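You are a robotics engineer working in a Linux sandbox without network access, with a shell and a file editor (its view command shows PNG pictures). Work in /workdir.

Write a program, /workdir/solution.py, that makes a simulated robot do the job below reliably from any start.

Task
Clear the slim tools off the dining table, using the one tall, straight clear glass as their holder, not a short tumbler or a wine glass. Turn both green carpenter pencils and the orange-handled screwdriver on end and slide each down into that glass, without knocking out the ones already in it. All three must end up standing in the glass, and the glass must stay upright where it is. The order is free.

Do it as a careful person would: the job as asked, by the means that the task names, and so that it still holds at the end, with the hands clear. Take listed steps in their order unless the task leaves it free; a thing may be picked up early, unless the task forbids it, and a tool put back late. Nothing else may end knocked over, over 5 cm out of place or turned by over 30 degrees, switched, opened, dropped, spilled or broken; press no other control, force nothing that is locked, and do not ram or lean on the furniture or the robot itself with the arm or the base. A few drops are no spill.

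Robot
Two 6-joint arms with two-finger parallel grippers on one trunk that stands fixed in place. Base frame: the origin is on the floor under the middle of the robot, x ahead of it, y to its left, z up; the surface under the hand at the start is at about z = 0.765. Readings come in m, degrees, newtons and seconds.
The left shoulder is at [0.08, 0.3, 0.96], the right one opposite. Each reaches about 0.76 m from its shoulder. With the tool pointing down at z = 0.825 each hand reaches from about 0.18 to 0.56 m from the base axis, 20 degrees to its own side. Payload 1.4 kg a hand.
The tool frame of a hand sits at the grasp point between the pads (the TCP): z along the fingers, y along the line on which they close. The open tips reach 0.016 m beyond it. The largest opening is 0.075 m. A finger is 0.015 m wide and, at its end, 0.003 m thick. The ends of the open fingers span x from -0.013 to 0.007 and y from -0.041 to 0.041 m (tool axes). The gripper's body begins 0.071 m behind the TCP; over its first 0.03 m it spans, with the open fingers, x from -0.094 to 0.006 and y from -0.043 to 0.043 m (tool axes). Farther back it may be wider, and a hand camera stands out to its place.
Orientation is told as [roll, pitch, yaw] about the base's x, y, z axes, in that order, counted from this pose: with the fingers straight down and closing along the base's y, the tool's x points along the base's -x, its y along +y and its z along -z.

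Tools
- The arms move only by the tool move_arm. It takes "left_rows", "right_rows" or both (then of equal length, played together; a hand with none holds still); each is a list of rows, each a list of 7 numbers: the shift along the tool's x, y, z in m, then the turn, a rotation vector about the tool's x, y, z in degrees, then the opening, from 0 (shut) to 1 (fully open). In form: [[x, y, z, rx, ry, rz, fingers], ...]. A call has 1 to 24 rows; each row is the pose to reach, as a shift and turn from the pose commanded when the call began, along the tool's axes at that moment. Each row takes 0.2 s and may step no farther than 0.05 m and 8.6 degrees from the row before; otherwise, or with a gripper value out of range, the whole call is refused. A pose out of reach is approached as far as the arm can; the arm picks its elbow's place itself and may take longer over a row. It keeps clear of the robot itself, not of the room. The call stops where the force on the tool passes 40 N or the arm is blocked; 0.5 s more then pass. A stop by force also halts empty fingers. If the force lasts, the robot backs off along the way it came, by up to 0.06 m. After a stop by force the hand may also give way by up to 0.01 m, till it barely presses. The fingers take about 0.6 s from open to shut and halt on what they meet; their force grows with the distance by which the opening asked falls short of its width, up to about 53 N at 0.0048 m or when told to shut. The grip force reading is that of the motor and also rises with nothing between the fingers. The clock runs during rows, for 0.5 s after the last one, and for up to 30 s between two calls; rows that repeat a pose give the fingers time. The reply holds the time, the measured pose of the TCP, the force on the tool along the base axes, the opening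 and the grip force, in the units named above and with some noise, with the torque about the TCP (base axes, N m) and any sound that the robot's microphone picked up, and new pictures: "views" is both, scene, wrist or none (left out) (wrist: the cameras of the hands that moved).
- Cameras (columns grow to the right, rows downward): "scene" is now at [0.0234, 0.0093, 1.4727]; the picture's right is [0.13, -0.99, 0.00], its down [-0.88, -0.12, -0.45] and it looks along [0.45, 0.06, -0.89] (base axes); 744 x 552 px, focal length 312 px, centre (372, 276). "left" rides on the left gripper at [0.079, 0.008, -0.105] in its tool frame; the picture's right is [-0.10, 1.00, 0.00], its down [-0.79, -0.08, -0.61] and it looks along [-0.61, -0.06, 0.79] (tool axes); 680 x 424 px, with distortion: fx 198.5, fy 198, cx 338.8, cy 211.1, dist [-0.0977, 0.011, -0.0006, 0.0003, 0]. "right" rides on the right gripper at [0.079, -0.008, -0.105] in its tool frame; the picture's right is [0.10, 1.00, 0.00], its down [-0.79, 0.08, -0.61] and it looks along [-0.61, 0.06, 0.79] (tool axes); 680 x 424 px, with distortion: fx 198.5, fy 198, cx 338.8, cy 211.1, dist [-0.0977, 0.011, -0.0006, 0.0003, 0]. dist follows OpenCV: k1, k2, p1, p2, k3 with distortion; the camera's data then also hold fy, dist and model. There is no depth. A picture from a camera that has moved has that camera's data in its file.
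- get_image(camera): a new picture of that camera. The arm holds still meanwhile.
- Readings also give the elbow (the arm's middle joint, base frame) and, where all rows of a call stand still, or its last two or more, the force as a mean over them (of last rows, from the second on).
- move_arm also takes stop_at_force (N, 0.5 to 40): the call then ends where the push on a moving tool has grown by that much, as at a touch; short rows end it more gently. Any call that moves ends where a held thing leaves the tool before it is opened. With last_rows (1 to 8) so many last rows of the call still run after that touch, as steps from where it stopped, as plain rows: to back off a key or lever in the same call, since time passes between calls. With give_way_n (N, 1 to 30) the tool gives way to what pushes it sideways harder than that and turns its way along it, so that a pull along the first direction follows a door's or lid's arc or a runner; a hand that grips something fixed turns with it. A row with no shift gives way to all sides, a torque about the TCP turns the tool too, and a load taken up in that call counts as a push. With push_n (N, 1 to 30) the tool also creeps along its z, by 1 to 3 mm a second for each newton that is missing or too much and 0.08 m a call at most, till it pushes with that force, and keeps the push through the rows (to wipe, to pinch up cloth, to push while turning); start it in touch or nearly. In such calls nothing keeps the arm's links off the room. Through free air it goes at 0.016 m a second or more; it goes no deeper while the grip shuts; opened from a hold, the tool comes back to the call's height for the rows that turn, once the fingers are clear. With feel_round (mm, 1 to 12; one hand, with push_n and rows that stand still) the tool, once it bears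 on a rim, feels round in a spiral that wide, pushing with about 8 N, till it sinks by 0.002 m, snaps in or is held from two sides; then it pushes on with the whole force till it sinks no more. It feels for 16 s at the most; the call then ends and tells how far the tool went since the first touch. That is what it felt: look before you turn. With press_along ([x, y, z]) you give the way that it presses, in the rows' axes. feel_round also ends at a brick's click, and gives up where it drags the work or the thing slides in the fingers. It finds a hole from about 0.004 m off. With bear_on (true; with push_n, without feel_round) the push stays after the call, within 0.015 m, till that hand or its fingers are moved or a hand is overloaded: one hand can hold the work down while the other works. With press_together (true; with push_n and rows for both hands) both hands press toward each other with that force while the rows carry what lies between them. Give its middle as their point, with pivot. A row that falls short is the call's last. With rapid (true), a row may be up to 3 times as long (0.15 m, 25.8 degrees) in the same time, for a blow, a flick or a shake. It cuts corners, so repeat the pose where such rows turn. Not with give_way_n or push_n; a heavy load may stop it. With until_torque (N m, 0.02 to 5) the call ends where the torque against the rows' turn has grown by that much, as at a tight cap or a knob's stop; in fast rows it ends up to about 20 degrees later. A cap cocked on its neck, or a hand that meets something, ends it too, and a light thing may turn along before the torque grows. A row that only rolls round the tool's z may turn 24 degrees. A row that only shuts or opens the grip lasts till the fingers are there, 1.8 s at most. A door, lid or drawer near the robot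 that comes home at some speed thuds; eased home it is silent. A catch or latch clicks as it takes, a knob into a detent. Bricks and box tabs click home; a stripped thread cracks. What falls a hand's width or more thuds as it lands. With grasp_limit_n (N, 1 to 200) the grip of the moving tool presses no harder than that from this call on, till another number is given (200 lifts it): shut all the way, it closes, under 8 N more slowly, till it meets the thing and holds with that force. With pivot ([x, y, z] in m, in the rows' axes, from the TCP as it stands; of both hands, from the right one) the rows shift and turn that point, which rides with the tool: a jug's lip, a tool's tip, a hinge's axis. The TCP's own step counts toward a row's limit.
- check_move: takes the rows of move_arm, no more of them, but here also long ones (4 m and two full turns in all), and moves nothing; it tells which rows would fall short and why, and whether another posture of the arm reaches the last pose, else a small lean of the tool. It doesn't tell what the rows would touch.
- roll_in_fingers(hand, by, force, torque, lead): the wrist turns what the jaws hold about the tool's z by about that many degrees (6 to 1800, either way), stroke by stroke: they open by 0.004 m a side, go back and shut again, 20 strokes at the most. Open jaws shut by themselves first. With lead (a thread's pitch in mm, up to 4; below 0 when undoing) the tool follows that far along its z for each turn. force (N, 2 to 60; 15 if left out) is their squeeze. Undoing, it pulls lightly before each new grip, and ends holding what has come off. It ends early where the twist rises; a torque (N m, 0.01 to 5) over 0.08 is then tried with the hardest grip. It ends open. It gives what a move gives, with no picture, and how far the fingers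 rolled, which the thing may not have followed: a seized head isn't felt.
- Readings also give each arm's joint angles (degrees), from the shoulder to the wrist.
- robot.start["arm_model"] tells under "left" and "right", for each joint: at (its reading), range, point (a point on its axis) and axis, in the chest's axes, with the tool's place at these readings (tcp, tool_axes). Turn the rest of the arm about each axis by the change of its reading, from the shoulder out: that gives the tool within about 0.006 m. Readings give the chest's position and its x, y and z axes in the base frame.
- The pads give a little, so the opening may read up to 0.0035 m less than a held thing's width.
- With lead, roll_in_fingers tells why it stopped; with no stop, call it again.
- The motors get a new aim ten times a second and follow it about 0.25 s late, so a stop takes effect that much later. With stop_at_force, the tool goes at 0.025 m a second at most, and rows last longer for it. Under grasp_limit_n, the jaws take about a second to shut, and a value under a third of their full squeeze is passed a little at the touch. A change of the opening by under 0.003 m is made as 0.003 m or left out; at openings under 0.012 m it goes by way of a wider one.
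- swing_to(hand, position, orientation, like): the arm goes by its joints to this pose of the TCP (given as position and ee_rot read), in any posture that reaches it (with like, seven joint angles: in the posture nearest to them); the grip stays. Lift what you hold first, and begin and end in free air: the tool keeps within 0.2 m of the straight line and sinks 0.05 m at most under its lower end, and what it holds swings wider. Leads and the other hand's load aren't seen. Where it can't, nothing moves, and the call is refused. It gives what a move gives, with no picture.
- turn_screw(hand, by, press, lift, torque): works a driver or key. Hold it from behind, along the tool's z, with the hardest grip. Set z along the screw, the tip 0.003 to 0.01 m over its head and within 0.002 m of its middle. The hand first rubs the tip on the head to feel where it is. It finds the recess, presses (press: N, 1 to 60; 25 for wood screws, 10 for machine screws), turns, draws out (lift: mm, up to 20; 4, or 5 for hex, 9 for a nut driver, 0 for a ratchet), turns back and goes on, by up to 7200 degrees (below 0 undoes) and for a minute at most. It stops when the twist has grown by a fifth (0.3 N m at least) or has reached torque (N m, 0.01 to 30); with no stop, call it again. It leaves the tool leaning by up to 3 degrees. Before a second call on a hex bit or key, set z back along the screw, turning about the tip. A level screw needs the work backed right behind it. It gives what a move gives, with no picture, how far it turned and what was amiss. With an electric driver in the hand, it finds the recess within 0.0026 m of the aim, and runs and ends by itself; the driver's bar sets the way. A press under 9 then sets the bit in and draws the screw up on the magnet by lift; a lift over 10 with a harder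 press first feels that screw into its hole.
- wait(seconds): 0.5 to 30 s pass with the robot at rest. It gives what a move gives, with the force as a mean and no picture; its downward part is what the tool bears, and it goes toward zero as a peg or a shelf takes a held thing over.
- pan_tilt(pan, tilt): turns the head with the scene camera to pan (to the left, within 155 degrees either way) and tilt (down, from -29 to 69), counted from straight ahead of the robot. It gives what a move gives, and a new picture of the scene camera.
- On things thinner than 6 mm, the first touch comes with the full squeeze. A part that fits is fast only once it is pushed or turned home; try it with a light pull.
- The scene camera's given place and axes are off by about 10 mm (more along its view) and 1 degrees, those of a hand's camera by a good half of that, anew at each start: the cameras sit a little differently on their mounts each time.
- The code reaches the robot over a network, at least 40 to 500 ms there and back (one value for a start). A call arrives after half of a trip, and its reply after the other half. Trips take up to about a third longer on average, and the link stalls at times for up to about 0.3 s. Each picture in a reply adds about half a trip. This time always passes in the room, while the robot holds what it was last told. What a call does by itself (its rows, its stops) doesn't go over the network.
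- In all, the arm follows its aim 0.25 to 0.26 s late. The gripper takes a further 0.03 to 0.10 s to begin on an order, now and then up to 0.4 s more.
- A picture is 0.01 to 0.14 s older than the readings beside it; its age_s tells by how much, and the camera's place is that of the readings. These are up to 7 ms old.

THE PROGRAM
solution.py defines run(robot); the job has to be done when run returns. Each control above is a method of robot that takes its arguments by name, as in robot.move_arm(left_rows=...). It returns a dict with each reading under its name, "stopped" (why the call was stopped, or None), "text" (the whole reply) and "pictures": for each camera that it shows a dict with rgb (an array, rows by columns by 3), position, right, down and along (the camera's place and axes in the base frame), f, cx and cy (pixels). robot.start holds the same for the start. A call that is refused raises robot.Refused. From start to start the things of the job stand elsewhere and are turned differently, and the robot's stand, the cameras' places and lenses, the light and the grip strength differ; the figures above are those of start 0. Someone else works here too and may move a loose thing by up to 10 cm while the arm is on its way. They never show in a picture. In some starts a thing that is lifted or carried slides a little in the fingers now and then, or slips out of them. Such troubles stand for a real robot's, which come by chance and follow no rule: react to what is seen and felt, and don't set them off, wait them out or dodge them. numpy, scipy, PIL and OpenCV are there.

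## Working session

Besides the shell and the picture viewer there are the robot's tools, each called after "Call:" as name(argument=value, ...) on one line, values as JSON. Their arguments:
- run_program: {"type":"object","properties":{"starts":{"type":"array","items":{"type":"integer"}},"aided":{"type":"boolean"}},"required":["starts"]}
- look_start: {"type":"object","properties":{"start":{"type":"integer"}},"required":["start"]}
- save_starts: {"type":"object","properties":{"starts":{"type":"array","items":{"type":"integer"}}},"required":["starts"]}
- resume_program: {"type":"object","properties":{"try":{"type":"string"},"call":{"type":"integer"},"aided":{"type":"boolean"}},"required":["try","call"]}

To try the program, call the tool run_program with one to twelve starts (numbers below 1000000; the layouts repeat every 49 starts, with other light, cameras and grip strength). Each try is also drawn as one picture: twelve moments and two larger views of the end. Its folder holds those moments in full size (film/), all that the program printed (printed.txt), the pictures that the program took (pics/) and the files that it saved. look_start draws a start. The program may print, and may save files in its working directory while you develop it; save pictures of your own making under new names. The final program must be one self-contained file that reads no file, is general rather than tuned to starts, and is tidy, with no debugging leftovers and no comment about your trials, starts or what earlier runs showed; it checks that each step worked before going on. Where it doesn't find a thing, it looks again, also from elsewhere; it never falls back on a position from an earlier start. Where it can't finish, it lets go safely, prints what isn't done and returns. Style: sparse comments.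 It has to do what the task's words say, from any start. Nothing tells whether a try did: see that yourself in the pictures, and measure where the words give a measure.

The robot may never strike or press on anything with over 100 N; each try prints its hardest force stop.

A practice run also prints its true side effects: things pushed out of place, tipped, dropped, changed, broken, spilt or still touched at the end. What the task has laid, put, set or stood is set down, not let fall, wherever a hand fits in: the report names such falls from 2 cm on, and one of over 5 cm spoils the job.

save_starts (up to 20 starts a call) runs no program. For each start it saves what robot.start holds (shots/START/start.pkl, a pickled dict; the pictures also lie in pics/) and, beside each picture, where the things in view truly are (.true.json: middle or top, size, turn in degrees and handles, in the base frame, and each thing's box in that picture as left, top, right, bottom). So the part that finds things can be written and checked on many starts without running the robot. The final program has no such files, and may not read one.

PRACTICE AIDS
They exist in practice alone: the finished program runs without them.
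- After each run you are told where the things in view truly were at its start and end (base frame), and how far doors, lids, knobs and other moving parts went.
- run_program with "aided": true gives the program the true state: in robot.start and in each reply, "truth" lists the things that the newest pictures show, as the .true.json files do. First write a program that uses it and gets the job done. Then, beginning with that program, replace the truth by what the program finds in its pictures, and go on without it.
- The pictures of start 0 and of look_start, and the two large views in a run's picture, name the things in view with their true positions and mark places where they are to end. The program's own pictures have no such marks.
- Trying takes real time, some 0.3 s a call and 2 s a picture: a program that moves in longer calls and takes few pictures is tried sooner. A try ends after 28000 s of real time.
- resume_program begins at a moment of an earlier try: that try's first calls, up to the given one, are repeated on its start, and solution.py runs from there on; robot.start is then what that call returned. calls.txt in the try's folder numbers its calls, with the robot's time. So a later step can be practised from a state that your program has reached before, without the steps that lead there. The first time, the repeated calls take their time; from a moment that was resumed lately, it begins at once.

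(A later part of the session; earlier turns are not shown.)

```bash
cd /workdir && cat src/p2_vis.py
```

```text
# Pictures

# marks: the butt's end first; clear: which marks are in plain view; sure: evidence for that order.
Sighting = namedtuple("Sighting", "kind marks clear sure")


class View:
    """A picture with its camera. eye and axes begin as told and are corrected later."""

    def __init__(self, reply, camera, arms):
        picture = reply["pictures"][camera]
        self.camera = camera
        self.q = {hand: arm.q for hand, arm in arms.items()}
        self.width = {hand: arm.width for hand, arm in arms.items()}
        u, _, vt = np.linalg.svd(vector(picture["right"], picture["down"], picture["along"]))
        self.told = self.eye, self.axes = np.array(picture["position"], float), u @ vt
        self.focal = np.array([picture["f"], picture.get("fy", picture["f"])], float)
        self.centre = np.array([picture["cx"], picture["cy"]], float)
        self.lens = np.array(picture.get("dist", np.zeros(5)), float)
        rgb = np.asarray(picture["rgb"])[..., :3].astype(np.float32)
        self.size = np.array(rgb.shape[1::-1])
        top, low = rgb.max(2), rgb.min(2)
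        plain = (top - low < 0.35 * top) & (top > np.percentile(top, 80)) & (top < 250)
        rgb /= np.median(rgb[plain], axis=0) if plain.sum() > 500 else 160
        self.grey = rgb.mean(2)
        red, green, blue = cv2.split(cv2.GaussianBlur(rgb, (0, 0), 0.6))
        top, low = np.maximum.reduce([red, green, blue]), np.minimum.reduce([red, green, blue])
        self.green = (green - np.maximum(red, blue)) / (green + 0.2)
        self.orange = (red - np.maximum(green, blue)) / (red + 0.2)
        self.green_or_wood = (green - blue) / (top + 0.1)
        self.bare = ((low > 0.25) & (top - low < 0.25 * top)).astype(np.float32)
        self.white = ((low > 0.43) & (top - low < 0.14 * top)).astype(np.float32)

    def distort(self, n):
        k1, k2, p1, p2, k3 = self.lens
        x, y = n[..., 0], n[..., 1]
        r2 = x * x + y * y
        gain = 1 + r2 * (k1 + r2 * (k2 + r2 * k3))
        return vector(x * gain + 2 * p1 * x * y + p2 * (r2 + 2 * x * x),
                      y * gain + p1 * (r2 + 2 * y * y) + 2 * p2 * x * y)

    def project(self, points):
        local = (points - self.eye) @ self.axes
        n = np.clip(local[..., :2] / np.maximum(local[..., 2:], 1e-6), -4, 4)
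        return self.distort(n) * self.focal + self.centre

    def rays(self, pixels):
        """Directions in the camera's own axes."""
        n = bent = (pixels - self.centre) / self.focal
        for _ in range(14 if self.lens.any() else 0):
            n = n + bent - self.distort(n)
        return unit(vector(n[..., 0], n[..., 1], 1.0))

    def shows(self, points, margin=3):
        pixels = self.project(points)
        return np.all((pixels > margin) & (pixels < self.size - 1 - margin), -1)

    def sample(self, image, points):
        pixels = self.project(points)
        return ndimage.map_coordinates(image, [pixels[..., 1], pixels[..., 0]], order=1, mode="nearest")


class Plane:
    """A plane in space on which a picture is measured; unwanted tells which of its points to leave out."""

    def __init__(self, view, origin, normal, unwanted=None):
        self.view, self.origin, self.normal, self.unwanted = view, origin, normal, unwanted

    def points(self, pixels):
        rays = self.view.rays(pixels) @ self.view.axes.T
        reach = (self.origin - self.view.eye) @ self.normal / (rays @ self.normal + 1e-9)
        return self.view.eye + rays * np.where(reach > 0, reach, 1e3)[..., None]

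    def across(self, way):
        return np.cross(self.normal, way)

    def patches(self, image, faint, strong):
        """Points of each patch of one colour, out to half its strength."""
        count, labels, stats, _ = cv2.connectedComponentsWithStats((image > faint).astype(np.uint8))
        for label in np.nonzero(stats[1:count, 4] >= 8)[0] + 1:
            x, y, w, h = stats[label, :4]
            rows, columns = np.nonzero(labels[y:y + h, x:x + w] == label)
            values = image[rows + y, columns + x]
            peak = np.percentile(values, 85)
            points = self.points(vector(columns + x, rows + y)[values > 0.52 * peak])
            if self.unwanted:
                points = points[~self.unwanted(points)]
            if len(points) and peak > strong and np.linalg.norm(points - self.view.eye, axis=1).max() < 1.4:
                yield points

    def strips(self, points):
        """Splits a patch into straight strips; gives the middle, way and points of each."""
        for _ in range(3):
            if len(points) < 12:
                return
            way = main_axis(points)
            own = np.ones(len(points), bool)
            if np.ptp(points @ self.across(way)) > 0.026:
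                angles = np.radians(np.arange(0, 180, 2))[:, None]
                offsets = (np.cos(angles) * way + np.sin(angles) * self.across(way)) @ points.T
                offsets -= offsets.min(1, keepdims=True)
                counts = [np.convolve(np.bincount((row / 0.002).astype(int)), np.ones(8)) for row in offsets]
                best = np.argmax([c.max() for c in counts])
                own = np.abs(offsets[best] - (counts[best].argmax() - 3) * 0.002) < 0.0095
            if own.sum() >= 12:
                yield points[own].mean(0), main_axis(points[own]), points[own]
            points = points[~own]


def main_axis(points):
    return np.linalg.svd(points - points.mean(0), full_matrices=False)[2][0]


def spread(values):
    return np.diff(np.percentile(values, [3, 97]))[0]


def find_pencils(plane):
    view, found = plane.view, []
    for patch in sorted(plane.patches(view.green, 0.07, 0.11), key=len, reverse=True):
        for middle, way, points in plane.strips(patch):
            along, side = (points - middle) @ way, plane.across(way)
            known = any(to_segment(middle, *marks) < 0.006 for marks in found)
            if known or not (0.03 < np.ptp(along) < 0.19 and spread(points @ side) < 0.024):
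                continue
            steps = np.arange(along.min() - 0.05, along.max() + 0.05, 0.0005)
            lanes = np.linspace(-0.003, 0.003, 5)[:, None] * side
            profile = view.sample(view.green, middle + steps[:, None, None] * way + lanes).mean(1)
            painted = steps[profile > 0.45 * np.percentile(profile[100:-100], 70)]
            painted = max(np.split(painted, np.nonzero(np.diff(painted) > 0.007)[0] + 1), key=len)
            if len(painted) < 40:
                continue
            marks = middle + painted[[0, -1], None] * way
            beyond = marks[:, None] + np.array([-1, 1])[:, None, None] * np.linspace(0.004, 0.012, 5)[:, None] * way
            wood = view.sample(view.orange, beyond).mean(1)
            clear = view.shows(beyond[:, 0]) & (view.sample(view.grey, beyond[:, :3]).mean(1) > 0.25)
            order = slice(None, None, 1 if wood[1] > wood[0] else -1)
            found.append(marks)
            yield Sighting("pencil", marks[order], clear[order], min(abs(wood[1] - wood[0]) / 0.05, 2) * clear.all())


def shaft_ridge(plane, lines):
    """How much darker than both its sides each point of these lines is."""
    view = plane.view
    side = 0.007 * plane.across(unit(lines[..., -1:, :] - lines[..., :1, :]))
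    left, core, right = (view.sample(view.grey, lines + k * side) for k in (-1, 0, 1))
    beside = np.minimum(left, right)
    return np.clip((beside - core) / (beside + 0.2), -0.1, 0.3) * view.shows(lines)


def find_shaft(plane, cap, way, fan=12):
    """Strength and points of the best thin line that leaves a cap within fan degrees of way."""
    angles = np.radians(np.arange(-fan, fan + 0.1, 0.5))[:, None, None, None]
    ways = np.cos(angles) * way + np.sin(angles) * plane.across(way)
    roots = cap + np.linspace(-0.004, 0.004, 9)[:, None, None] * plane.across(way)
    lines = (roots + ways * np.linspace(0.03, 0.1, 24)[:, None]).reshape(-1, 24, 3)
    ridge = shaft_ridge(plane, lines).mean(-1)
    return ridge.max(), lines[ridge.argmax()]


def find_caps(plane):
    return [p for p in plane.patches(plane.view.orange, 0.2, 0.24) if 0.012 < np.linalg.norm(np.ptp(p, axis=0)) < 0.085]


def find_screwdrivers(plane):
    view, caps = plane.view, find_caps(plane)
    lone = [cap.mean(0) for cap in caps]
    for pair in ((p, q) for i, p in enumerate(caps) for q in caps[:i]):
        marks = np.array([cap.mean(0) for cap in pair])
        way = unit(marks[1] - marks[0])
        handle = marks[0] + (marks[1] - marks[0]) * np.linspace(0.3, 0.7, 7)[:, None]
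        if not 0.055 < np.linalg.norm(marks[1] - marks[0]) < 0.12 or np.median(view.sample(view.grey, handle)) > 0.42:
            continue
        shafts = find_shaft(plane, marks[0], -way)[0], find_shaft(plane, marks[1], way)[0]
        girths = [spread(cap @ plane.across(way)) for cap in pair]
        lead = (shafts[1] - shafts[0]) / 0.08 + (girths[0] - girths[1]) / 0.008
        clear = np.array([view.shows(cap, 1).all() for cap in pair])
        order = slice(None, None, 1 if lead > 0 else -1)
        lone = [cap for cap in lone if to_segment(cap, *marks) > 0.001]
        yield Sighting("screwdriver", marks[order], clear[order], min(abs(lead), 2) * clear.all())
    for cap in lone:
        ways = level(np.radians(np.arange(0, 360, 5)))
        shades = view.sample(view.grey, cap - ways[:, None] * np.linspace(0.025, 0.06, 6)[:, None]).mean(1)
        if shades.min() < 0.42:
            strength, shaft = find_shaft(plane, cap, unit(ways[shades < shades.min() + 0.05].mean(0)), 20)
            if strength > 0.06:
                marks = np.array([cap - np.ptp(SHAPES["screwdriver"].marks) * unit(shaft[-1] - cap), cap])
                yield Sighting("screwdriver", marks, np.array([False, True]), 0)


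def find_blades(plane, way):
    """Sightings of a screwdriver's front cap and tip, for one that points about along way."""
    view = plane.view
    for cap in find_caps(plane):
        strength, line = find_shaft(plane, cap.mean(0), way, 45)
        if strength > 0.05:
            line = line[0] + unit(line[-1] - line[0]) * np.arange(0, 0.15, 0.001)[:, None]
            ridge = shaft_ridge(plane, line)
            end = np.cumsum(ridge[:-20] - 0.5 * strength).argmax()
            beyond = slice(end + 6, end + 20)
            tip = (view.shows(line[beyond]).all() and ridge[beyond].mean() < 0.2 * strength
                   and view.sample(view.grey, line[beyond]).min() > 0.4 and ridge[:end + 1].mean() > 0.08)
            trace("   blade", view.camera, strength, end, tip)
            if end > 25:
                yield Sighting("screwdriver", np.array([cap.mean(0), line[end]]), np.array([True, tip]), 0)


FINDERS = {"pencil": find_pencils, "screwdriver": find_screwdrivers}


def find_lying(view, kind):
    """Sightings that have bare table on both sides."""
    shape = SHAPES[kind]
    plane = Plane(view, (TABLE + shape.height) * UP, UP)
    for sighting in FINDERS[kind](plane):
        a, b = sighting.marks
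        line = a + (b - a) * np.linspace(0, 1, 12)[:, None]
        side = plane.across(unit(b - a)) * (shape.width / 2 + 0.015)
        if view.sample(view.bare, np.array([line + side, line - side])).mean() > 0.45:
            yield sighting


def is_whole(sighting):
    first, last = SHAPES[sighting.kind].marks
    ratio = np.linalg.norm(sighting.marks[1] - sighting.marks[0]) / (last - first)
    return sighting.clear.all() and 0.85 < ratio < 1.2


def find_rims(view, low, high, least=0.3):
    """Dark rings of the rim's size at the rim's height, as (score, middle), the best first."""
    step, gap, spokes = 0.00125, 0.0035, 20
    pad = int((RIM_RADIUS + gap) / step) + 3
    xs, ys = (np.arange(low[i] - pad * step, high[i] + pad * step, step) for i in (0, 1))
    pixels = view.project(vector(xs[:, None], ys[None], RIM)).astype(np.float32)
    flat = cv2.GaussianBlur(cv2.remap(np.log(view.grey + 0.1), pixels, None, cv2.INTER_CUBIC), (0, 0), 0.7)

    def shifted(image, by):
        matrix = np.float32([[1, 0, by[1] / step], [0, 1, by[0] / step]])
        return cv2.warpAffine(image, matrix, image.shape[::-1], flags=cv2.INTER_LINEAR | cv2.WARP_INVERSE_MAP)

    score = np.zeros_like(flat)
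    for way in level(np.arange(spokes) * np.pi / spokes):
        ridge = np.clip((np.minimum(shifted(flat, gap * way), shifted(flat, -gap * way)) - flat) / 0.07, -0.5, 1)
        score += (shifted(ridge, RIM_RADIUS * way) + shifted(ridge, -RIM_RADIUS * way)) / (2 * spokes)
    score, xs, ys = score[pad:-pad, pad:-pad], xs[pad:-pad], ys[pad:-pad]
    peaks = (score >= cv2.dilate(score, np.ones((25, 25), np.uint8))) & (score > least)
    return sorted(((score[i, j], vector(xs[i], ys[j], RIM)) for i, j in np.argwhere(peaks)), key=lambda r: -r[0])


def find_standing(view, glass, most):
    """Foot and top, from the glass's axis, of each pencil that shows in the glass from above."""
    x, y = np.meshgrid(*[np.arange(-0.027, 0.0271, 0.003)] * 2)
    spots = vector(x, y, 0)[np.hypot(x, y) < 0.026]
    feet, tops = np.moveaxis(list(product(spots + GLASS_FLOOR * UP, spots + RIM * UP)), 1, 0)
    lows = Plane(view, RIM * UP, UP).points(view.project(glass + 0.9 * feet + 0.1 * tops))
    lines = lows[:, None] + np.linspace(0, 1, 12)[:, None] * (glass + tops - lows)[:, None]
    paint = view.sample(cv2.GaussianBlur(np.clip(view.green_or_wood / 0.14 - 1, -0.5, 0.5), (0, 0), 1.5), lines)
    lengths, found = np.linalg.norm(lines[:, -1] - lows, axis=1), []
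    # A pencil stands straight, or else it leans on the wall.
    unlikely = np.clip(0.022 - np.hypot(*tops.T[:2]), 0, np.hypot(*(tops - feet).T[:2]))
    for _ in range(most):
        score = paint.mean(1) * (lengths + 0.012) - 0.15 * unlikely
        best = score.argmax()
        trace("   standing", score[best] * 1000, (feet[best, :2] * 1000).round(0), (tops[best, :2] * 1000).round(0))
        if score[best] < 0.001:
            break
        found.append((feet[best], tops[best]))
        paint = np.where(to_segment(lines, lows[best], lines[best, -1] + 1e-6) < 0.0075, np.minimum(paint, -0.05), paint)
    return found


def shows_handle(view, glass):
    """Whether an orange cap shows over the glass."""
    x, y, z = np.meshgrid(*[np.arange(-0.03, 0.031, 0.005)] * 2, RIM + np.arange(0.045, 0.07, 0.005))
    return np.mean(view.sample(view.orange, glass + vector(x, y, z)) > 0.2) > 0.03


def find_fingertip(view, expected):
    """Pixel of the end of a dark finger against the table, or None."""
    left, top = np.round(expected).astype(int) - 36
    patch = cv2.GaussianBlur(view.grey[top:top + 96, left:left + 72], (0, 0), 0.6)
    patch = cv2.resize(patch, None, fx=4, fy=4, interpolation=cv2.INTER_LINEAR)
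    dark, light = np.percentile(patch[-80:], 15), np.median(patch[:200])
    for _ in range(2):
        shade = patch < (dark + light) / 2
        if not shade[-1].any():
            return None
        labels = cv2.connectedComponents(shade.astype(np.uint8))[1]
        finger = labels == np.bincount(labels[-1][shade[-1]]).argmax()
        rows, columns = np.nonzero(finger)
        row = rows.min()
        column = columns[rows <= row + 8].mean()
        if not 24 <= row <= 300:
            return None
        light = np.median(patch[row - 24:row - 8, max(int(column) - 16, 0):int(column) + 16])
    if light > 1.5 * dark + 0.05 and 8 < finger[row + 24].sum() < 56:
        return np.array([left + (column - 1.5) / 4, top + (row - 1.5) / 4])
    return None
```

```bash
cd /workdir && cat src/p3_est.py src/p4_room.py src/p5_arm.py
```

```text
# Estimation

class Belief:
    """Kalman filter over the errors of the joints and cameras and the places of things."""

    def __init__(self, start):
        self.mean, self.cover, self.slots = np.zeros(0), np.zeros((0, 0)), {}
        self.reset("scene camera", np.zeros(6), [0.01, 0.01, 0.018] + [0.02] * 3)
        for hand in SIDE:
            self.reset(hand + " camera", np.zeros(6), [0.006] * 3 + [0.01] * 3)
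            self.reset(hand + " offset", np.zeros(6), np.radians([1.5, 2.5, 2.5, 3, 2.5, 3.5]))
            self.reset(hand + " sag", np.radians([0, 0.1, 0.1, 0.5, 0.8, 0.5]),
                       np.radians([0, 0.15, 0.2, 0.5, 0.7, 1]))
            q = joints(hand, start)
            self.update(lambda s: (self.tool_pose(hand, q, s)[0] - forward(hand, q)[0]) / 0.004)

    def __getitem__(self, name):
        return self.mean[self.slots[name]]

    def reset(self, name, value, sigma):
        if name not in self.slots:
            self.slots[name] = slice(len(self.mean), len(self.mean) + len(value))
            self.mean, self.cover = np.pad(self.mean, (0, len(value))), np.pad(self.cover, (0, len(value)))
        slot = self.slots[name]
        self.mean[slot] = value
        self.cover[slot, :] = self.cover[:, slot] = 0
        self.loosen(name, sigma)

    def loosen(self, name, sigma):
        slot = self.slots[name]
        self.cover[slot, slot] += np.eye(slot.stop - slot.start) * np.square(sigma)

    def update(self, misfit, gate=np.inf):
        """Takes in a measurement unless it surprises by more than gate; returns the surprise.

        misfit maps a batch of states to errors in standard deviations.
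        """
        mean, nudges = self.mean, np.vstack([np.zeros(len(self.mean)), 1e-6 * np.eye(len(self.mean))])
        for _ in range(3):
            errors = misfit({name: (mean + nudges)[:, slot] for name, slot in self.slots.items()})
            slope = (errors[1:] - errors[0]).T / 1e-6
            news = errors[0] + slope @ (self.mean - mean)
            weight = np.linalg.inv(slope @ self.cover @ slope.T + np.eye(len(news)))
            gain = self.cover @ slope.T @ weight
            mean = self.mean - gain @ news
        surprise = news @ weight @ news
        if surprise < gate:
            cover = self.cover - gain @ slope @ self.cover
            self.mean, self.cover = mean, (cover + cover.T) / 2
        return surprise

    def joint_error(self, hand, q, state=None):
        state = state or self
        return state[hand + " offset"] + state[hand + " sag"] * gravity(hand, q)

    def true_joints(self, hand, q, state=None):
        return q + self.joint_error(hand, q, state)

    def tool_pose(self, hand, q, state=None):
        return forward(hand, self.true_joints(hand, q, state))

    def solve(self, hand, place, axes):
        """Joint readings at which the tool truly has this pose, and their slack."""
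        q, slack = inverse(hand, place, axes)
        q = q - self.joint_error(hand, q - self.joint_error(hand, q))
        return q, np.minimum(slack, np.minimum(q - LOWEST, HIGHEST - q).min(-1))

    def camera_pose(self, view, state=None):
        error = (state or self)[view.camera + " camera"]
        eye, axes = view.told
        eye, axes = eye + apply(axes, error[..., :3]), axes @ Rotation.from_rotvec(error[..., 3:]).as_matrix()
        if view.camera in SIDE:
            told_place, told_axes = forward(view.camera, view.q[view.camera])
            place, tool_axes = self.tool_pose(view.camera, view.q[view.camera], state)
            swing = tool_axes @ told_axes.T
            eye, axes = place + apply(swing, eye - told_place), swing @ axes
        return eye, axes

    def correct(self, view):
        view.eye, view.axes = self.camera_pose(view)
        return view

    def point_misfit(self, view, pixel, model, noise):
        """Measurement: the point model(state) shows at this pixel."""
        ray = view.rays(pixel)
        first = unit(np.cross(ray, (0, 1, 0)))
        sideways = np.array([first, np.cross(ray, first)]).T * view.focal[0] / noise

        def misfit(state):
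            eye, axes = self.camera_pose(view, state)
            return apply(np.swapaxes(axes, -1, -2), unit(model(state) - eye)) @ sideways
        return misfit

    def rod_misfit(self, view, pixels, clear, model, noise):
        """Measurement: both pixels lie on the line through the points model(state), and the clear ones at them."""
        rays = view.rays(pixels)

        def misfit(state):
            eye, axes = self.camera_pose(view, state)
            ends = [point - eye for point in model(state)]
            normal = unit(np.cross(*ends))
            across, along = [], []
            for ray, end, is_clear in zip(rays, ends, clear):
                seen = axes @ ray
                sigmas = [np.hypot(0.6 / view.focal[0], n / np.linalg.norm(end[0])) for n in noise]
                across.append(dot(normal, seen) / sigmas[0])
                along.append(is_clear * dot(np.cross(normal, unit(end)), seen) / sigmas[1])
            return vector(*across, *along)
        return misfit


# Obstacles and paths

def hidden(view, points, margin=0.01):
    """Which points the robot itself covers in this picture."""
    reach = np.linalg.norm(points - view.eye, axis=-1)
    rays = (points - view.eye) / reach[..., None]
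    covered = np.zeros(reach.shape, bool)
    for hand in SIDE:
        if hand != view.camera:
            centres, radii = balls(hand, view.q[hand], view.width[hand])
            for centre, radius in zip([*centres, mount(hand)], [*radii, 0.06]):
                along = rays @ (centre - view.eye)
                miss = dot(centre - view.eye, centre - view.eye) - along ** 2
                covered |= (miss < (radius + margin) ** 2) & (along > 0) & (along < reach)
    share = (PLATE_HIGH[2] - view.eye[2]) / np.minimum(rays[..., 2], -1e-6)
    over = view.eye[:2] + share[..., None] * rays[..., :2]
    on_plate = np.all((over > PLATE_LOW[:2] - margin) & (over < PLATE_HIGH[:2] + margin), -1)
    return covered | on_plate & (share > 0) & (share < reach)


def behind_glass(view, points, glass, top=RIM):
    """Which points show within the outline of the glass."""
    axis = glass + np.linspace(TABLE, top, 12)[:, None] * UP - view.eye
    rays = unit(points - view.eye)[..., None, :]
    return np.linalg.norm(np.cross(rays, axis), axis=-1).min(-1) < GLASS_RADIUS + 0.008


def crowding(gap, wanted, least):
    """Cost of having less room than wanted; endless under least."""
    return np.where(gap < least, np.inf, np.square(np.clip((wanted - gap) / (wanted - least), 0, None)))


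class Room:
    """The table's outline and what stands on it, as upright prisms and lying rods."""

    CELL, CORNER = 0.005, np.array([-0.4, -1.1])

    def __init__(self, belief):
        self.belief = belief
        xs, ys = (self.CORNER[i] + self.CELL * np.arange(n) for i, n in enumerate((320, 440)))
        self.cells = vector(xs[:, None], ys[None], TABLE)
        plate = np.all((self.cells > PLATE_LOW - UP) & (self.cells < PLATE_HIGH), -1)
        self.fixed = [(self.distances(plate), PLATE_HIGH[2]), (self.distances(self.disc((-0.02, 0), 0.06)), 1.6),
                      (self.distances(self.disc(mount("left"), 0.045) | self.disc(mount("right"), 0.045)), 0.99)]
        self.prisms, self.inland, self.free = [], None, None
        self.glass, self.glass_top, self.rods = None, RIM, {}

    def disc(self, centre, radius):
        return np.linalg.norm(self.cells[..., :2] - np.asarray(centre)[:2], axis=-1) < radius

    def distances(self, mask):
        return ndimage.distance_transform_edt(~mask) * self.CELL if mask.any() else np.ones(mask.shape)

    def lookup(self, field, points):
        index = (points[..., :2] - self.CORNER) / self.CELL
        return ndimage.map_coordinates(field, index.reshape(-1, 2).T, order=1, mode="nearest").reshape(index.shape[:-1])

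    def morph(self, mask, operation, size):
        kernel = cv2.getStructuringElement(cv2.MORPH_ELLIPSE, (int(size / self.CELL) | 1,) * 2)
        return cv2.morphologyEx(mask.astype(np.uint8), operation, kernel) > 0

    def larger(self, mask, area):
        labels = ndimage.label(mask, np.ones((3, 3)))[0]
        return mask & (np.bincount(labels.ravel())[labels] * self.CELL ** 2 > area)

    def hulls(self, mask):
        outlines = cv2.findContours(mask.astype(np.uint8), cv2.RETR_EXTERNAL, cv2.CHAIN_APPROX_SIMPLE)[0]
        filled = np.zeros(mask.shape, np.uint8)
        for outline in outlines:
            cv2.fillConvexPoly(filled, cv2.convexHull(outline), 1)
        return filled > 0

    def scan(self, views):
        """Finds the table as the hull of the largest bright plain area, and what covers it."""
        seen, white, floor = np.zeros((3,) + self.cells.shape[:2])
        for view in views:
            shown = view.shows(self.cells) & ~hidden(view, self.cells, 0.02)
            seen += shown
            white += shown * view.sample(view.white, self.cells)
            floor += shown & (view.sample(view.orange, self.cells) > 0.1)
        self.seen, self.covered = seen > 0, white + floor < 0.5 * seen
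        labels, count = ndimage.label(self.morph(white > 0.5 * seen, cv2.MORPH_OPEN, 0.04))
        if not count:
            raise Trouble("the table is not in sight")
        table = self.hulls(labels == np.bincount(labels[labels > 0]).argmax())
        self.inland = self.distances(~table) - self.distances(table)

    def furnish(self, view, tools, rims):
        """Broad dark areas count as bottles, other marks as plates; tools and the glass are left out."""
        covered = self.covered.copy()
        spots = self.cells[covered]
        own = np.zeros(len(spots), bool) if self.glass is None else behind_glass(view, spots, self.glass, self.glass_top)
        for a, b in tools:
            own |= to_segment(spots, a, b) < 0.045
        covered[covered] = ~own
        solid = self.morph(self.morph(covered, cv2.MORPH_CLOSE, 0.02), cv2.MORPH_OPEN, 0.025)
        seeds = self.morph(solid, cv2.MORPH_OPEN, 0.065) & (self.inland > 0.035)
        tall = self.morph(ndimage.binary_dilation(seeds, iterations=60, mask=solid), cv2.MORPH_CLOSE, 0.12)
        tall, low = self.hulls(self.larger(tall, 0.012)), self.larger(covered & (self.inland > 0.035), 0.0005)
        tall |= (self.distances(tall) < 0.06) & ~self.seen
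        glasses = np.any([self.disc(rim, 0.04) for rim in rims] + [np.zeros_like(low)], 0)
        self.prisms = [(self.distances(tall), TABLE + 0.32), (self.distances(glasses), TABLE + 0.18),
                       (self.distances(low), TABLE + 0.04)]
        self.free = np.minimum(self.inland, self.distances(tall | low | glasses | ~self.seen))

    def from_things(self, points, skip=()):
        z = points[..., 2]
        gaps = [np.hypot(self.lookup(field, points), np.maximum(z - top, 0)) for field, top in self.fixed + self.prisms]
        if self.glass is not None and "glass" not in skip:
            outside = np.linalg.norm(points[..., :2] - self.glass[:2], axis=-1) - GLASS_RADIUS
            gaps.append(np.hypot(np.maximum(outside, 0), np.maximum(z - self.glass_top, 0)))
        gaps += [to_segment(points, a, b) - radius for name, (a, b, radius) in self.rods.items() if name not in skip]
        return np.min(gaps, 0)

    def gaps(self, hand, q, width, load=(), skip=()):
        """Room around each ball of the arm: to the things and the parked other arm, and to the table."""
        centres, radii = balls(hand, self.belief.true_joints(hand, q), width, load)
        other = chain("left" if hand == "right" else "right", PARKED)
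        parked = [to_segment(centres, other[i][0], other[j][0]) - 0.09 for i, j in ((0, 1), (1, 2), (2, 5))]
        return np.min([self.from_things(centres, skip), *parked], 0) - radii, centres[..., 2] - TABLE - radii

    def route(self, hand, start, goal, width, load=()):
        """A smooth joint path that keeps its distance, found by bending a Bezier curve at random."""
        t = np.linspace(0, 1, 40)[:, None]
        basis = np.array([1, 4, 6, 4, 1]) * t ** np.arange(5) * (1 - t) ** np.arange(4, -1, -1)
        random = np.random.default_rng(0)
        best = np.linspace(start, goal, 5)
        for scale in (0.7, 0.7, 0.5, 0.5, 0.35, 0.25, 0.2, 0.15, 0.1, 0.1):
            knots = np.tile(best, (50, 1, 1))
            knots[1:, 1:4] += scale * random.random((49, 1, 1)) * (random.normal(size=(49, 3, 6)) * 0.6
                                                                    + random.normal(size=(49, 1, 6)))
            knots[1:8, 1:4, 1] = best[1:4, 1] - scale * np.linspace(0.2, 1.5, 7)[:, None]
            knots[:, 1:4] = np.clip(knots[:, 1:4], LOWEST + 0.06, HIGHEST - 0.06)
            paths = basis @ knots
            things, table = self.gaps(hand, paths, width, load)
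            gap = np.minimum(things.min(-1), table.min(-1) + 0.01)
            places = forward(hand, paths)[0]
            steps = np.linalg.norm(np.diff(paths, axis=1), axis=-1) + 3 * np.linalg.norm(np.diff(places, axis=1), axis=-1)
            toll = 1 + 12 * np.square(np.clip(1 - gap / 0.07, 0, None)) + 200 * np.clip(1 - gap / 0.02, 0, None)
            if len(load):
                toll += 30 * np.clip(0.08 - self.lookup(self.inland, places), 0, 0.1) + 3 * (places[..., 2] - TABLE)
            choice = np.argmin(dot(steps, toll[:, 1:] + toll[:, :-1]))
            best, path, gap = knots[choice], paths[choice], gap[choice]
        trace("   route", hand, "gap", gap.min(), "ends", gap[0], gap[-1])
        if gap.min() < min(0.01, gap[0] - 0.004, gap[-1] - 0.004):
            raise Trouble(f"no free path for the {hand} arm")
        return path


# Motion

class Arm:
    """Plays joint paths as rows and makes up for the friction and droop of the joints."""

    def __init__(self, robot, hand):
        self.robot, self.hand = robot, hand
        self.read(robot.start)
        self.aim, self.way, self.droop = self.q.copy(), np.zeros(6), np.zeros(6)
        self.opening = WIDEST

    def read(self, reply):
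        self.q, self.width = joints(self.hand, reply), reply[self.hand + "_width"]

    def play(self, aims):
        place, axes = forward(self.hand, self.aim)
        places, turns = forward(self.hand, aims)
        rows = np.c_[(places - place) @ axes, Rotation.from_matrix(axes.T @ turns).as_rotvec(degrees=True),
                     np.full(len(aims), self.opening / WIDEST)]
        reply = self.robot.move_arm(**{self.hand + "_rows": rows.tolist()})
        trace_reply(self, reply, aims[-1])
        self.read(reply)
        self.aim = aims[-1]
        astray = np.linalg.norm(forward(self.hand, self.q)[0] - places[-1]) > 0.04
        if reply["stopped"] or astray:
            self.aim, self.way, self.droop = self.q.copy(), np.zeros(6), np.zeros(6)
            raise Trouble(f"the {self.hand} arm was stopped: {reply['stopped'] or 'it fell short'}")

    def grip(self, opening):
        self.opening = float(np.clip(opening, 0, WIDEST))
        self.play(np.tile(self.aim, (3, 1)))

    def follow(self, path, pace=1.0, in_air=True):
        """Goes through these joint readings."""
        path = np.vstack([self.q, path])
        path = np.vstack([np.linspace(a, b, 2 + int(np.abs(b - a).max() / 0.02))[1:] for a, b in zip(path, path[1:])])
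        aims, way = [self.aim], self.way
        for q, step in zip(path, np.diff(np.vstack([self.q, path]), axis=0)):
            way = np.clip(way + step / 0.002, -1, 1)
            aims.append(np.clip(q + FRICTION * way + self.droop, LOWEST + 0.005, HIGHEST - 0.005))
        aims = np.array(aims)
        places, axes = forward(self.hand, aims)
        turns = Rotation.from_matrix(np.swapaxes(axes[:-1], 1, 2) @ axes[1:]).magnitude()
        efforts = np.maximum.reduce([np.linalg.norm(np.diff(places, axis=0), axis=1) / 0.03, turns / 0.09,
                                     np.abs(np.diff(aims, axis=0)).max(1) / 0.1]) / pace
        efforts = np.r_[0, np.cumsum(efforts + 1e-9)]
        calls = int(efforts[-1] / 22) + 1
        share = np.linspace(0, 1, int(efforts[-1] / calls) + 2)[1:]
        share = np.r_[share - np.sin(2 * np.pi * share) / (4 * np.pi), 1]
        for call in range(calls):
            self.play(vector(*(np.interp((call + share) * efforts[-1] / calls, efforts, a) for a in aims.T)))
        self.way = way
        if in_air:
            self.droop = np.clip(self.aim - self.q - FRICTION * way, -0.05, 0.05)
```

```bash
cd /workdir && cat src/p6_plan.py
```

```text
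# Choice of grips

# at: the fingertips' place along the tool; side: +1 with the camera toward the tool's tip; angles in degrees:
# tilt of the fingers toward the camera's side, lean about the tool's axis, skew about the vertical.
Grip = namedtuple("Grip", "at side tilt lean skew cost")
Plan = namedtuple("Plan", "cost hand grip target")
NO_PLAN = Plan(np.inf, None, None, None)
HOVER, OVER_RIM, STAND_OFF = 0.06, 0.03, 0.06
PAD = np.array([0.0, 0.0, 0.008])
HEADINGS = np.radians(np.arange(-180, 180, 7.5))
HEAD = np.array([0.02, 0.0, 1.47])

STANDING_GRIPS = {
    "pencil": [Grip(0.018, 1, 28, 0, 0, 0), Grip(0.017, 1, 20, 0, 0, 0.4), Grip(0.014, 1, 10, 0, 0, 1),
               Grip(0.012, 1, 0, 0, 0, 1.6), Grip(0.113, -1, 28, 0, 0, 2), Grip(0.113, -1, 20, 0, 0, 2.6)],
    "screwdriver": [Grip(0.05, 1, tilt, lean, 0, (25 - tilt) / 30 + abs(lean) / 15)
                    for tilt, lean in product((25, 15, 5, -5), (0, 12, -12))],
}
MOVING_GRIPS = {
    kind: [Grip(at, side, tilt, lean, skew, abs(at - places[0]) / 0.04 + abs(tilt) / 60 + leans[lean] + abs(skew) / 15)
           for at, side, tilt, lean, skew in product(places, (1, -1), (20, 0, -20, -35, -45), leans, (0, 30, -30))]
    for kind, places, leans in (("pencil", (0.065, 0.012, 0.116), {0: 0, 8: 1.5, -8: 1.5}),
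                                ("screwdriver", (0.055, 0.135, 0.18), {0: 0, 12: 0.4, -12: 0.4, 22: 1.5, -22: 1.5}))
}


def jaw_gap(kind, grip):
    return SHAPES[kind].width + (0.022 if kind == "pencil" else 0.028 - abs(grip.lean) * 0.0004) + abs(grip.skew) * 0.0004


def grip_pose(kind, grip, butt, way, height=0.0):
    """Pose of the open hand with its lowest fingertip this high over the table."""
    tilt, lean, skew = np.radians([grip.tilt, grip.lean, grip.skew])
    local = turn(2, skew) @ turn(0, lean) @ hand_axes(grip.side * level(0.0), UP, tilt)
    rise = np.abs(local[2]) @ (0.006, jaw_gap(kind, grip) / 2, 0.016)
    offset = local[:, 2] * (0.016, min(rise - SHAPES[kind].height, 0.016), 0)
    frame = turn(2, np.arctan2(way[..., 1], way[..., 0]))
    return (butt + grip.at * way) * (1, 1, 0) - frame @ offset + (TABLE + rise + height) * UP, frame @ local


class Hold:
    """Where a tool lies in the hand: butt and way in tool axes, from (slide, lift, shift, pivot, yaw)."""

    def __init__(self, kind, state):
        self.kind, self.state, self.shape = kind, state, SHAPES[kind]
        slide, lift, shift, pivot, yaw = np.moveaxis(state, -1, 0)
        self.way = vector(np.cos(pivot) * np.cos(yaw), np.sin(yaw), np.sin(pivot) * np.cos(yaw))
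        self.butt = PAD + vector(-lift * np.sin(pivot), shift, lift * np.cos(pivot)) - slide[..., None] * self.way

    @classmethod
    def of(cls, kind, butt, way, place, axes):
        butt, way = (butt - place) @ axes - PAD, way @ axes
        pivot = np.arctan2(way[2], way[0])
        return cls(kind, np.array([-butt @ way, butt @ (-np.sin(pivot), 0, np.cos(pivot)), 0, pivot, 0]))

    @classmethod
    def after(cls, kind, grip):
        butt, way = (TABLE + SHAPES[kind].height) * UP, level(0.0)
        return cls.of(kind, butt, way, *grip_pose(kind, grip._replace(skew=0), butt, way))

    def point(self, along):
        return self.butt + along * self.way

    def load(self):
        return [(*self.point(along), self.shape.width / 2) for along in np.linspace(0, self.shape.length, 7)]

    def foot(self):
        """The end farther from the fingers, and the way to it."""
        if self.state[0] < self.shape.length / 2:
            return self.point(self.shape.length), self.way
        return self.butt, -self.way

    def grip(self, taken):
        """What has become of the grip that was taken."""
        tilt = (np.degrees(self.state[3]) + 90) % 180 - 90
        return taken._replace(at=self.state[0], tilt=np.clip(tilt, -45, 45), skew=0)

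    def upright(self, place, heading, down=-UP):
        """Pose of the hand that has the tool on end, its foot at place."""
        def frame(first, second):
            second = unit(second - dot(second, first)[..., None] * first)
            return np.stack(np.broadcast_arrays(first, second, np.cross(first, second)), -1)

        foot, way = self.foot()
        axes = frame(down, level(heading + np.pi / 2)) @ frame(way, np.array([0.0, 1, 0])).T
        return place - apply(axes, foot), axes


def finger_edges(widths):
    """Points on the edges of both fingers, in tool axes."""
    outline = np.array([(0.006, -0.07), (0.006, 0.016), (-0.006, 0.016), (-0.042, -0.02), (-0.062, -0.04)])
    x, z = np.vstack([np.linspace(a, b, 20) for a, b in zip(outline, outline[1:])]).T
    thickness = 0.003 + 0.3 * (0.016 - z)
    return np.vstack([vector(x, side * (width / 2 + share * thickness), z)
                      for width in widths for side in (1, -1) for share in (0, 0.5, 1)])


def lowest_foot(hold, spot, heading, down=-UP):
    """How low the tool's foot can go at this spot from the glass's axis before the fingers near the rim."""
    place, axes = hold.upright(spot * (1, 1, 0), heading, down)
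    edges = finger_edges([hold.shape.width, hold.shape.width + 0.009])
    points = place[..., None, :] + edges @ np.swapaxes(axes, -1, -2)
    from_wall = np.abs(np.linalg.norm(points[..., :2], axis=-1) - RIM_RADIUS)
    return np.where(from_wall < 0.004, RIM + 0.003 - points[..., 2], 0).max(-1)


def reach_cost(slack):
    return crowding(slack, 0.25, 0.03)


class Planner:
    def __init__(self, belief, room):
        self.belief, self.room = belief, room
        self.failed = Counter()

    def gripping(self, hand, kind, grip, butt, way, skip):
        """Cost of gripping tools that lie so, and the joint angles over them."""
        low, slack = self.belief.solve(hand, *grip_pose(kind, grip, butt, way))
        high, more = self.belief.solve(hand, *grip_pose(kind, grip, butt, way, HOVER))
        cost = 1.5 * reach_cost(np.minimum(slack, more + 0.03))
        able = np.isfinite(cost)
        if able.any():
            things, table = self.room.gaps(hand, np.array([low[able], high[able]]), jaw_gap(kind, grip), skip=skip)
            gap = np.minimum(things.min((0, 2)), table[..., :LINK_COUNT].min((0, 2)) + 0.015)
            cost[able] += 4 * crowding(gap, 0.03, 0.004)
        return cost, high

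    def standing(self, hand, hold, headings=HEADINGS):
        """Cost of standing a held tool in the glass from each heading, and the joint angles over the rim."""
        glass, back = self.room.glass, STAND_OFF * level(headings)
        foot = max(lowest_foot(hold, 0.006 * level(0.0), 0.0), GLASS_FLOOR)
        feet = [glass - back + (RIM + OVER_RIM) * UP] + [glass + 0 * back + z * UP for z in (RIM + OVER_RIM, foot)]
        q, slack = self.belief.solve(hand, *hold.upright(np.array(feet), headings))
        things, table = self.room.gaps(hand, q, hold.shape.width, skip=["glass"])
        cost = 1.5 * reach_cost(slack.min(0)) + 4 * crowding(np.minimum(things, table).min((0, 2)), 0.05, 0.01)
        centres, radii = balls(hand, q[1], hold.shape.width)
        for z in (RIM, RIM + 0.08):
            in_sight = (to_segment(centres, HEAD, glass + z * UP) - radii).min(-1)
            cost += 0.7 * np.clip(1 - in_sight / 0.04, 0, 1.5)
        return cost + 60 * max(foot - GLASS_FLOOR - 0.01, 0), q[0]

    def entry(self, hand, hold, heading, contents, tried):
        """Foot and top of the line on which a held tool slides in, clear of the wall and of the contents."""
        spots = np.vstack([0 * UP] + [radius * level(heading + HEADINGS[::4]) for radius in (0.005, 0.01, 0.017)])
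        feet, tops = np.moveaxis(list(product(spots + GLASS_FLOOR * UP, spots + RIM * UP)), 1, 0)
        share, down = np.linspace(0, 1, 12), unit(feet - tops)
        lines = feet[:, None] + share[:, None] * (tops - feet)[:, None]
        radii = np.where(share > 0.7, hold.shape.width / 2, 0.005)
        wall = (BORE_RADIUS - np.linalg.norm(lines[..., :2], axis=-1) - radii + 0.006 * (1 - share)).min(1)
        cost = 2 * np.square(np.clip(1 - wall / 0.013, 0, None)) + 2 * np.arccos(-down[:, 2])
        if hold.kind == "pencil":
            # Let go with a lean, it falls against the wall and leaves the middle free.
            lean = np.hypot(down @ level(heading) / 0.1, down @ level(heading + np.pi / 2) / 0.15)
            cost += 1.5 * np.clip(1 - lean, 0, None)
            cost += sum(0.25 * (1 + unit(down * (1, 1, 0)) @ unit(top * (1, 1, 0))) for _, top in contents)
        for pencil in contents:
            gap = (to_segment(lines, *pencil) - 0.005 - radii).min(1)
            cost += 2 * np.square(np.clip(1 - gap / 0.008, 0, None))
        for top in tried:
            cost += 1.5 * (np.linalg.norm(tops - top, axis=1) < 0.007)
        cost += 100 * np.maximum(lowest_foot(hold, feet, heading, down) - GLASS_FLOOR, 0)
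        for places in (feet, tops + OVER_RIM * UP):
            slack = self.belief.solve(hand, *hold.upright(self.room.glass + places, heading, down))[1]
            cost += np.square(np.clip(1 - slack / 0.06, 0, None))
        trace("   entry", (feet[cost.argmin(), :2] * 1000).round(0), (tops[cost.argmin(), :2] * 1000).round(0), cost.min())
        return feet[cost.argmin()], tops[cost.argmin()]

    def direct(self, kind, butts, ways, skip):
        """For tools that lie so: hand, grip and the cost of taking each straight to the glass."""
        for hand in SIDE:
            for grip in STANDING_GRIPS[kind]:
                standing, over_rim = self.standing(hand, Hold.after(kind, grip))
                if np.isfinite(standing).any():
                    cost, high = self.gripping(hand, kind, grip, butts, ways, skip)
                    travel = 0.3 * np.abs(high[:, None] - over_rim).max(-1)
                    yield hand, grip, grip.cost + cost + (standing + travel).min(1)

    def plan(self, tool, butt, way, prefer=NO_PLAN):
        """The best way to go on with a tool: to the glass, or first to a better place on the table."""
        kind, skip = tool.kind, [tool.name]

        def rank(plan):
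            return plan.cost + 0.5 * (plan.hand != prefer.hand) + 0.5 * (plan.grip != prefer.grip) + self.failed[plan[1:3]]

        plans = [Plan(cost[0], hand, grip, None) for hand, grip, cost in self.direct(kind, butt[None], way[None], skip)]
        if min(map(rank, plans + [NO_PLAN])) > 5.5:
            places = self.better_places(kind, butt + 0.06 * way, skip)
            takes = [(hand, grip, *self.gripping(hand, kind, grip, butt[None], way[None], skip))
                     for hand in SIDE for grip in MOVING_GRIPS[kind]]
            for hand, grip, first, high in sorted(takes, key=lambda take: take[1].cost + take[2][0])[:16]:
                cost, target = self.laying(hand, kind, grip._replace(skew=0), high, places, skip)
                plans.append(Plan(2 + grip.cost + first[0] + cost, hand, grip, target))
        return min([NO_PLAN] + plans, key=rank)

    def better_places(self, kind, near, skip=()):
        """Butts and ways at which a tool would lie on bare table, and the cost of going on from there."""
        shape = SHAPES[kind]
        x, y, heading = np.meshgrid(np.arange(0.2, 0.65, 0.04), np.arange(-0.52, 0.53, 0.04), HEADINGS[::3])
        ways = level(heading.ravel())
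        butts = vector(x.ravel(), y.ravel(), TABLE + shape.height) - ways * shape.length / 2
        points = butts[:, None] + np.linspace(0, shape.length, 6)[:, None] * ways[:, None]
        space = np.minimum(self.room.lookup(self.room.free, points), self.room.from_things(points, skip)).min(1)
        roomy = space >= min(0.055, np.sort(space)[-100])
        butts, ways = butts[roomy], ways[roomy]
        later = np.min([cost for _, _, cost in self.direct(kind, butts, ways, skip)] + [np.full(len(ways), 20)], 0)
        later = later + 3 * np.linalg.norm(butts + 0.06 * ways - near, axis=1)
        good = np.argsort(later)[:400]
        return butts[good], ways[good], later[good]

    def laying(self, hand, kind, grip, start, places, skip=()):
        """Cost of laying a tool down at the best of these places, and its butt and way there."""
        butts, ways, later = places
        cost, there = self.gripping(hand, kind, grip, butts, ways, skip)
        cost += later + 0.3 * np.abs(there - start).max(-1)
        return cost.min(), (butts[cost.argmin()], ways[cost.argmin()])

    def viewpoint(self, hand, start, target, distance):
        """Joint angles at which the hand's camera looks down on target, and their cost."""
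        heading, tilt, lean = np.random.default_rng(0).uniform((-np.pi, -0.7, -0.6), (np.pi, 0.8, 0.6), (5000, 3)).T
        axes = hand_axes(level(heading), UP, tilt) @ turn(0, lean)
        gaze = axes @ GAZE
        q, slack = self.belief.solve(hand, target - distance * gaze - axes @ CAMERA, axes)
        q, gaze, slack = q[slack > 0.05], gaze[slack > 0.05], slack[slack > 0.05]
        if not len(q):
            return None, np.inf
        things, table = self.room.gaps(hand, q, WIDEST)
        cost = (4 * np.arccos(-gaze[:, 2]) + 0.5 * reach_cost(slack) + 0.15 * np.abs(q - start).max(-1)
                + 2 * crowding(np.minimum(things, table).min(-1), 0.06, 0.025))
        return q[cost.argmin()], cost.min()
```

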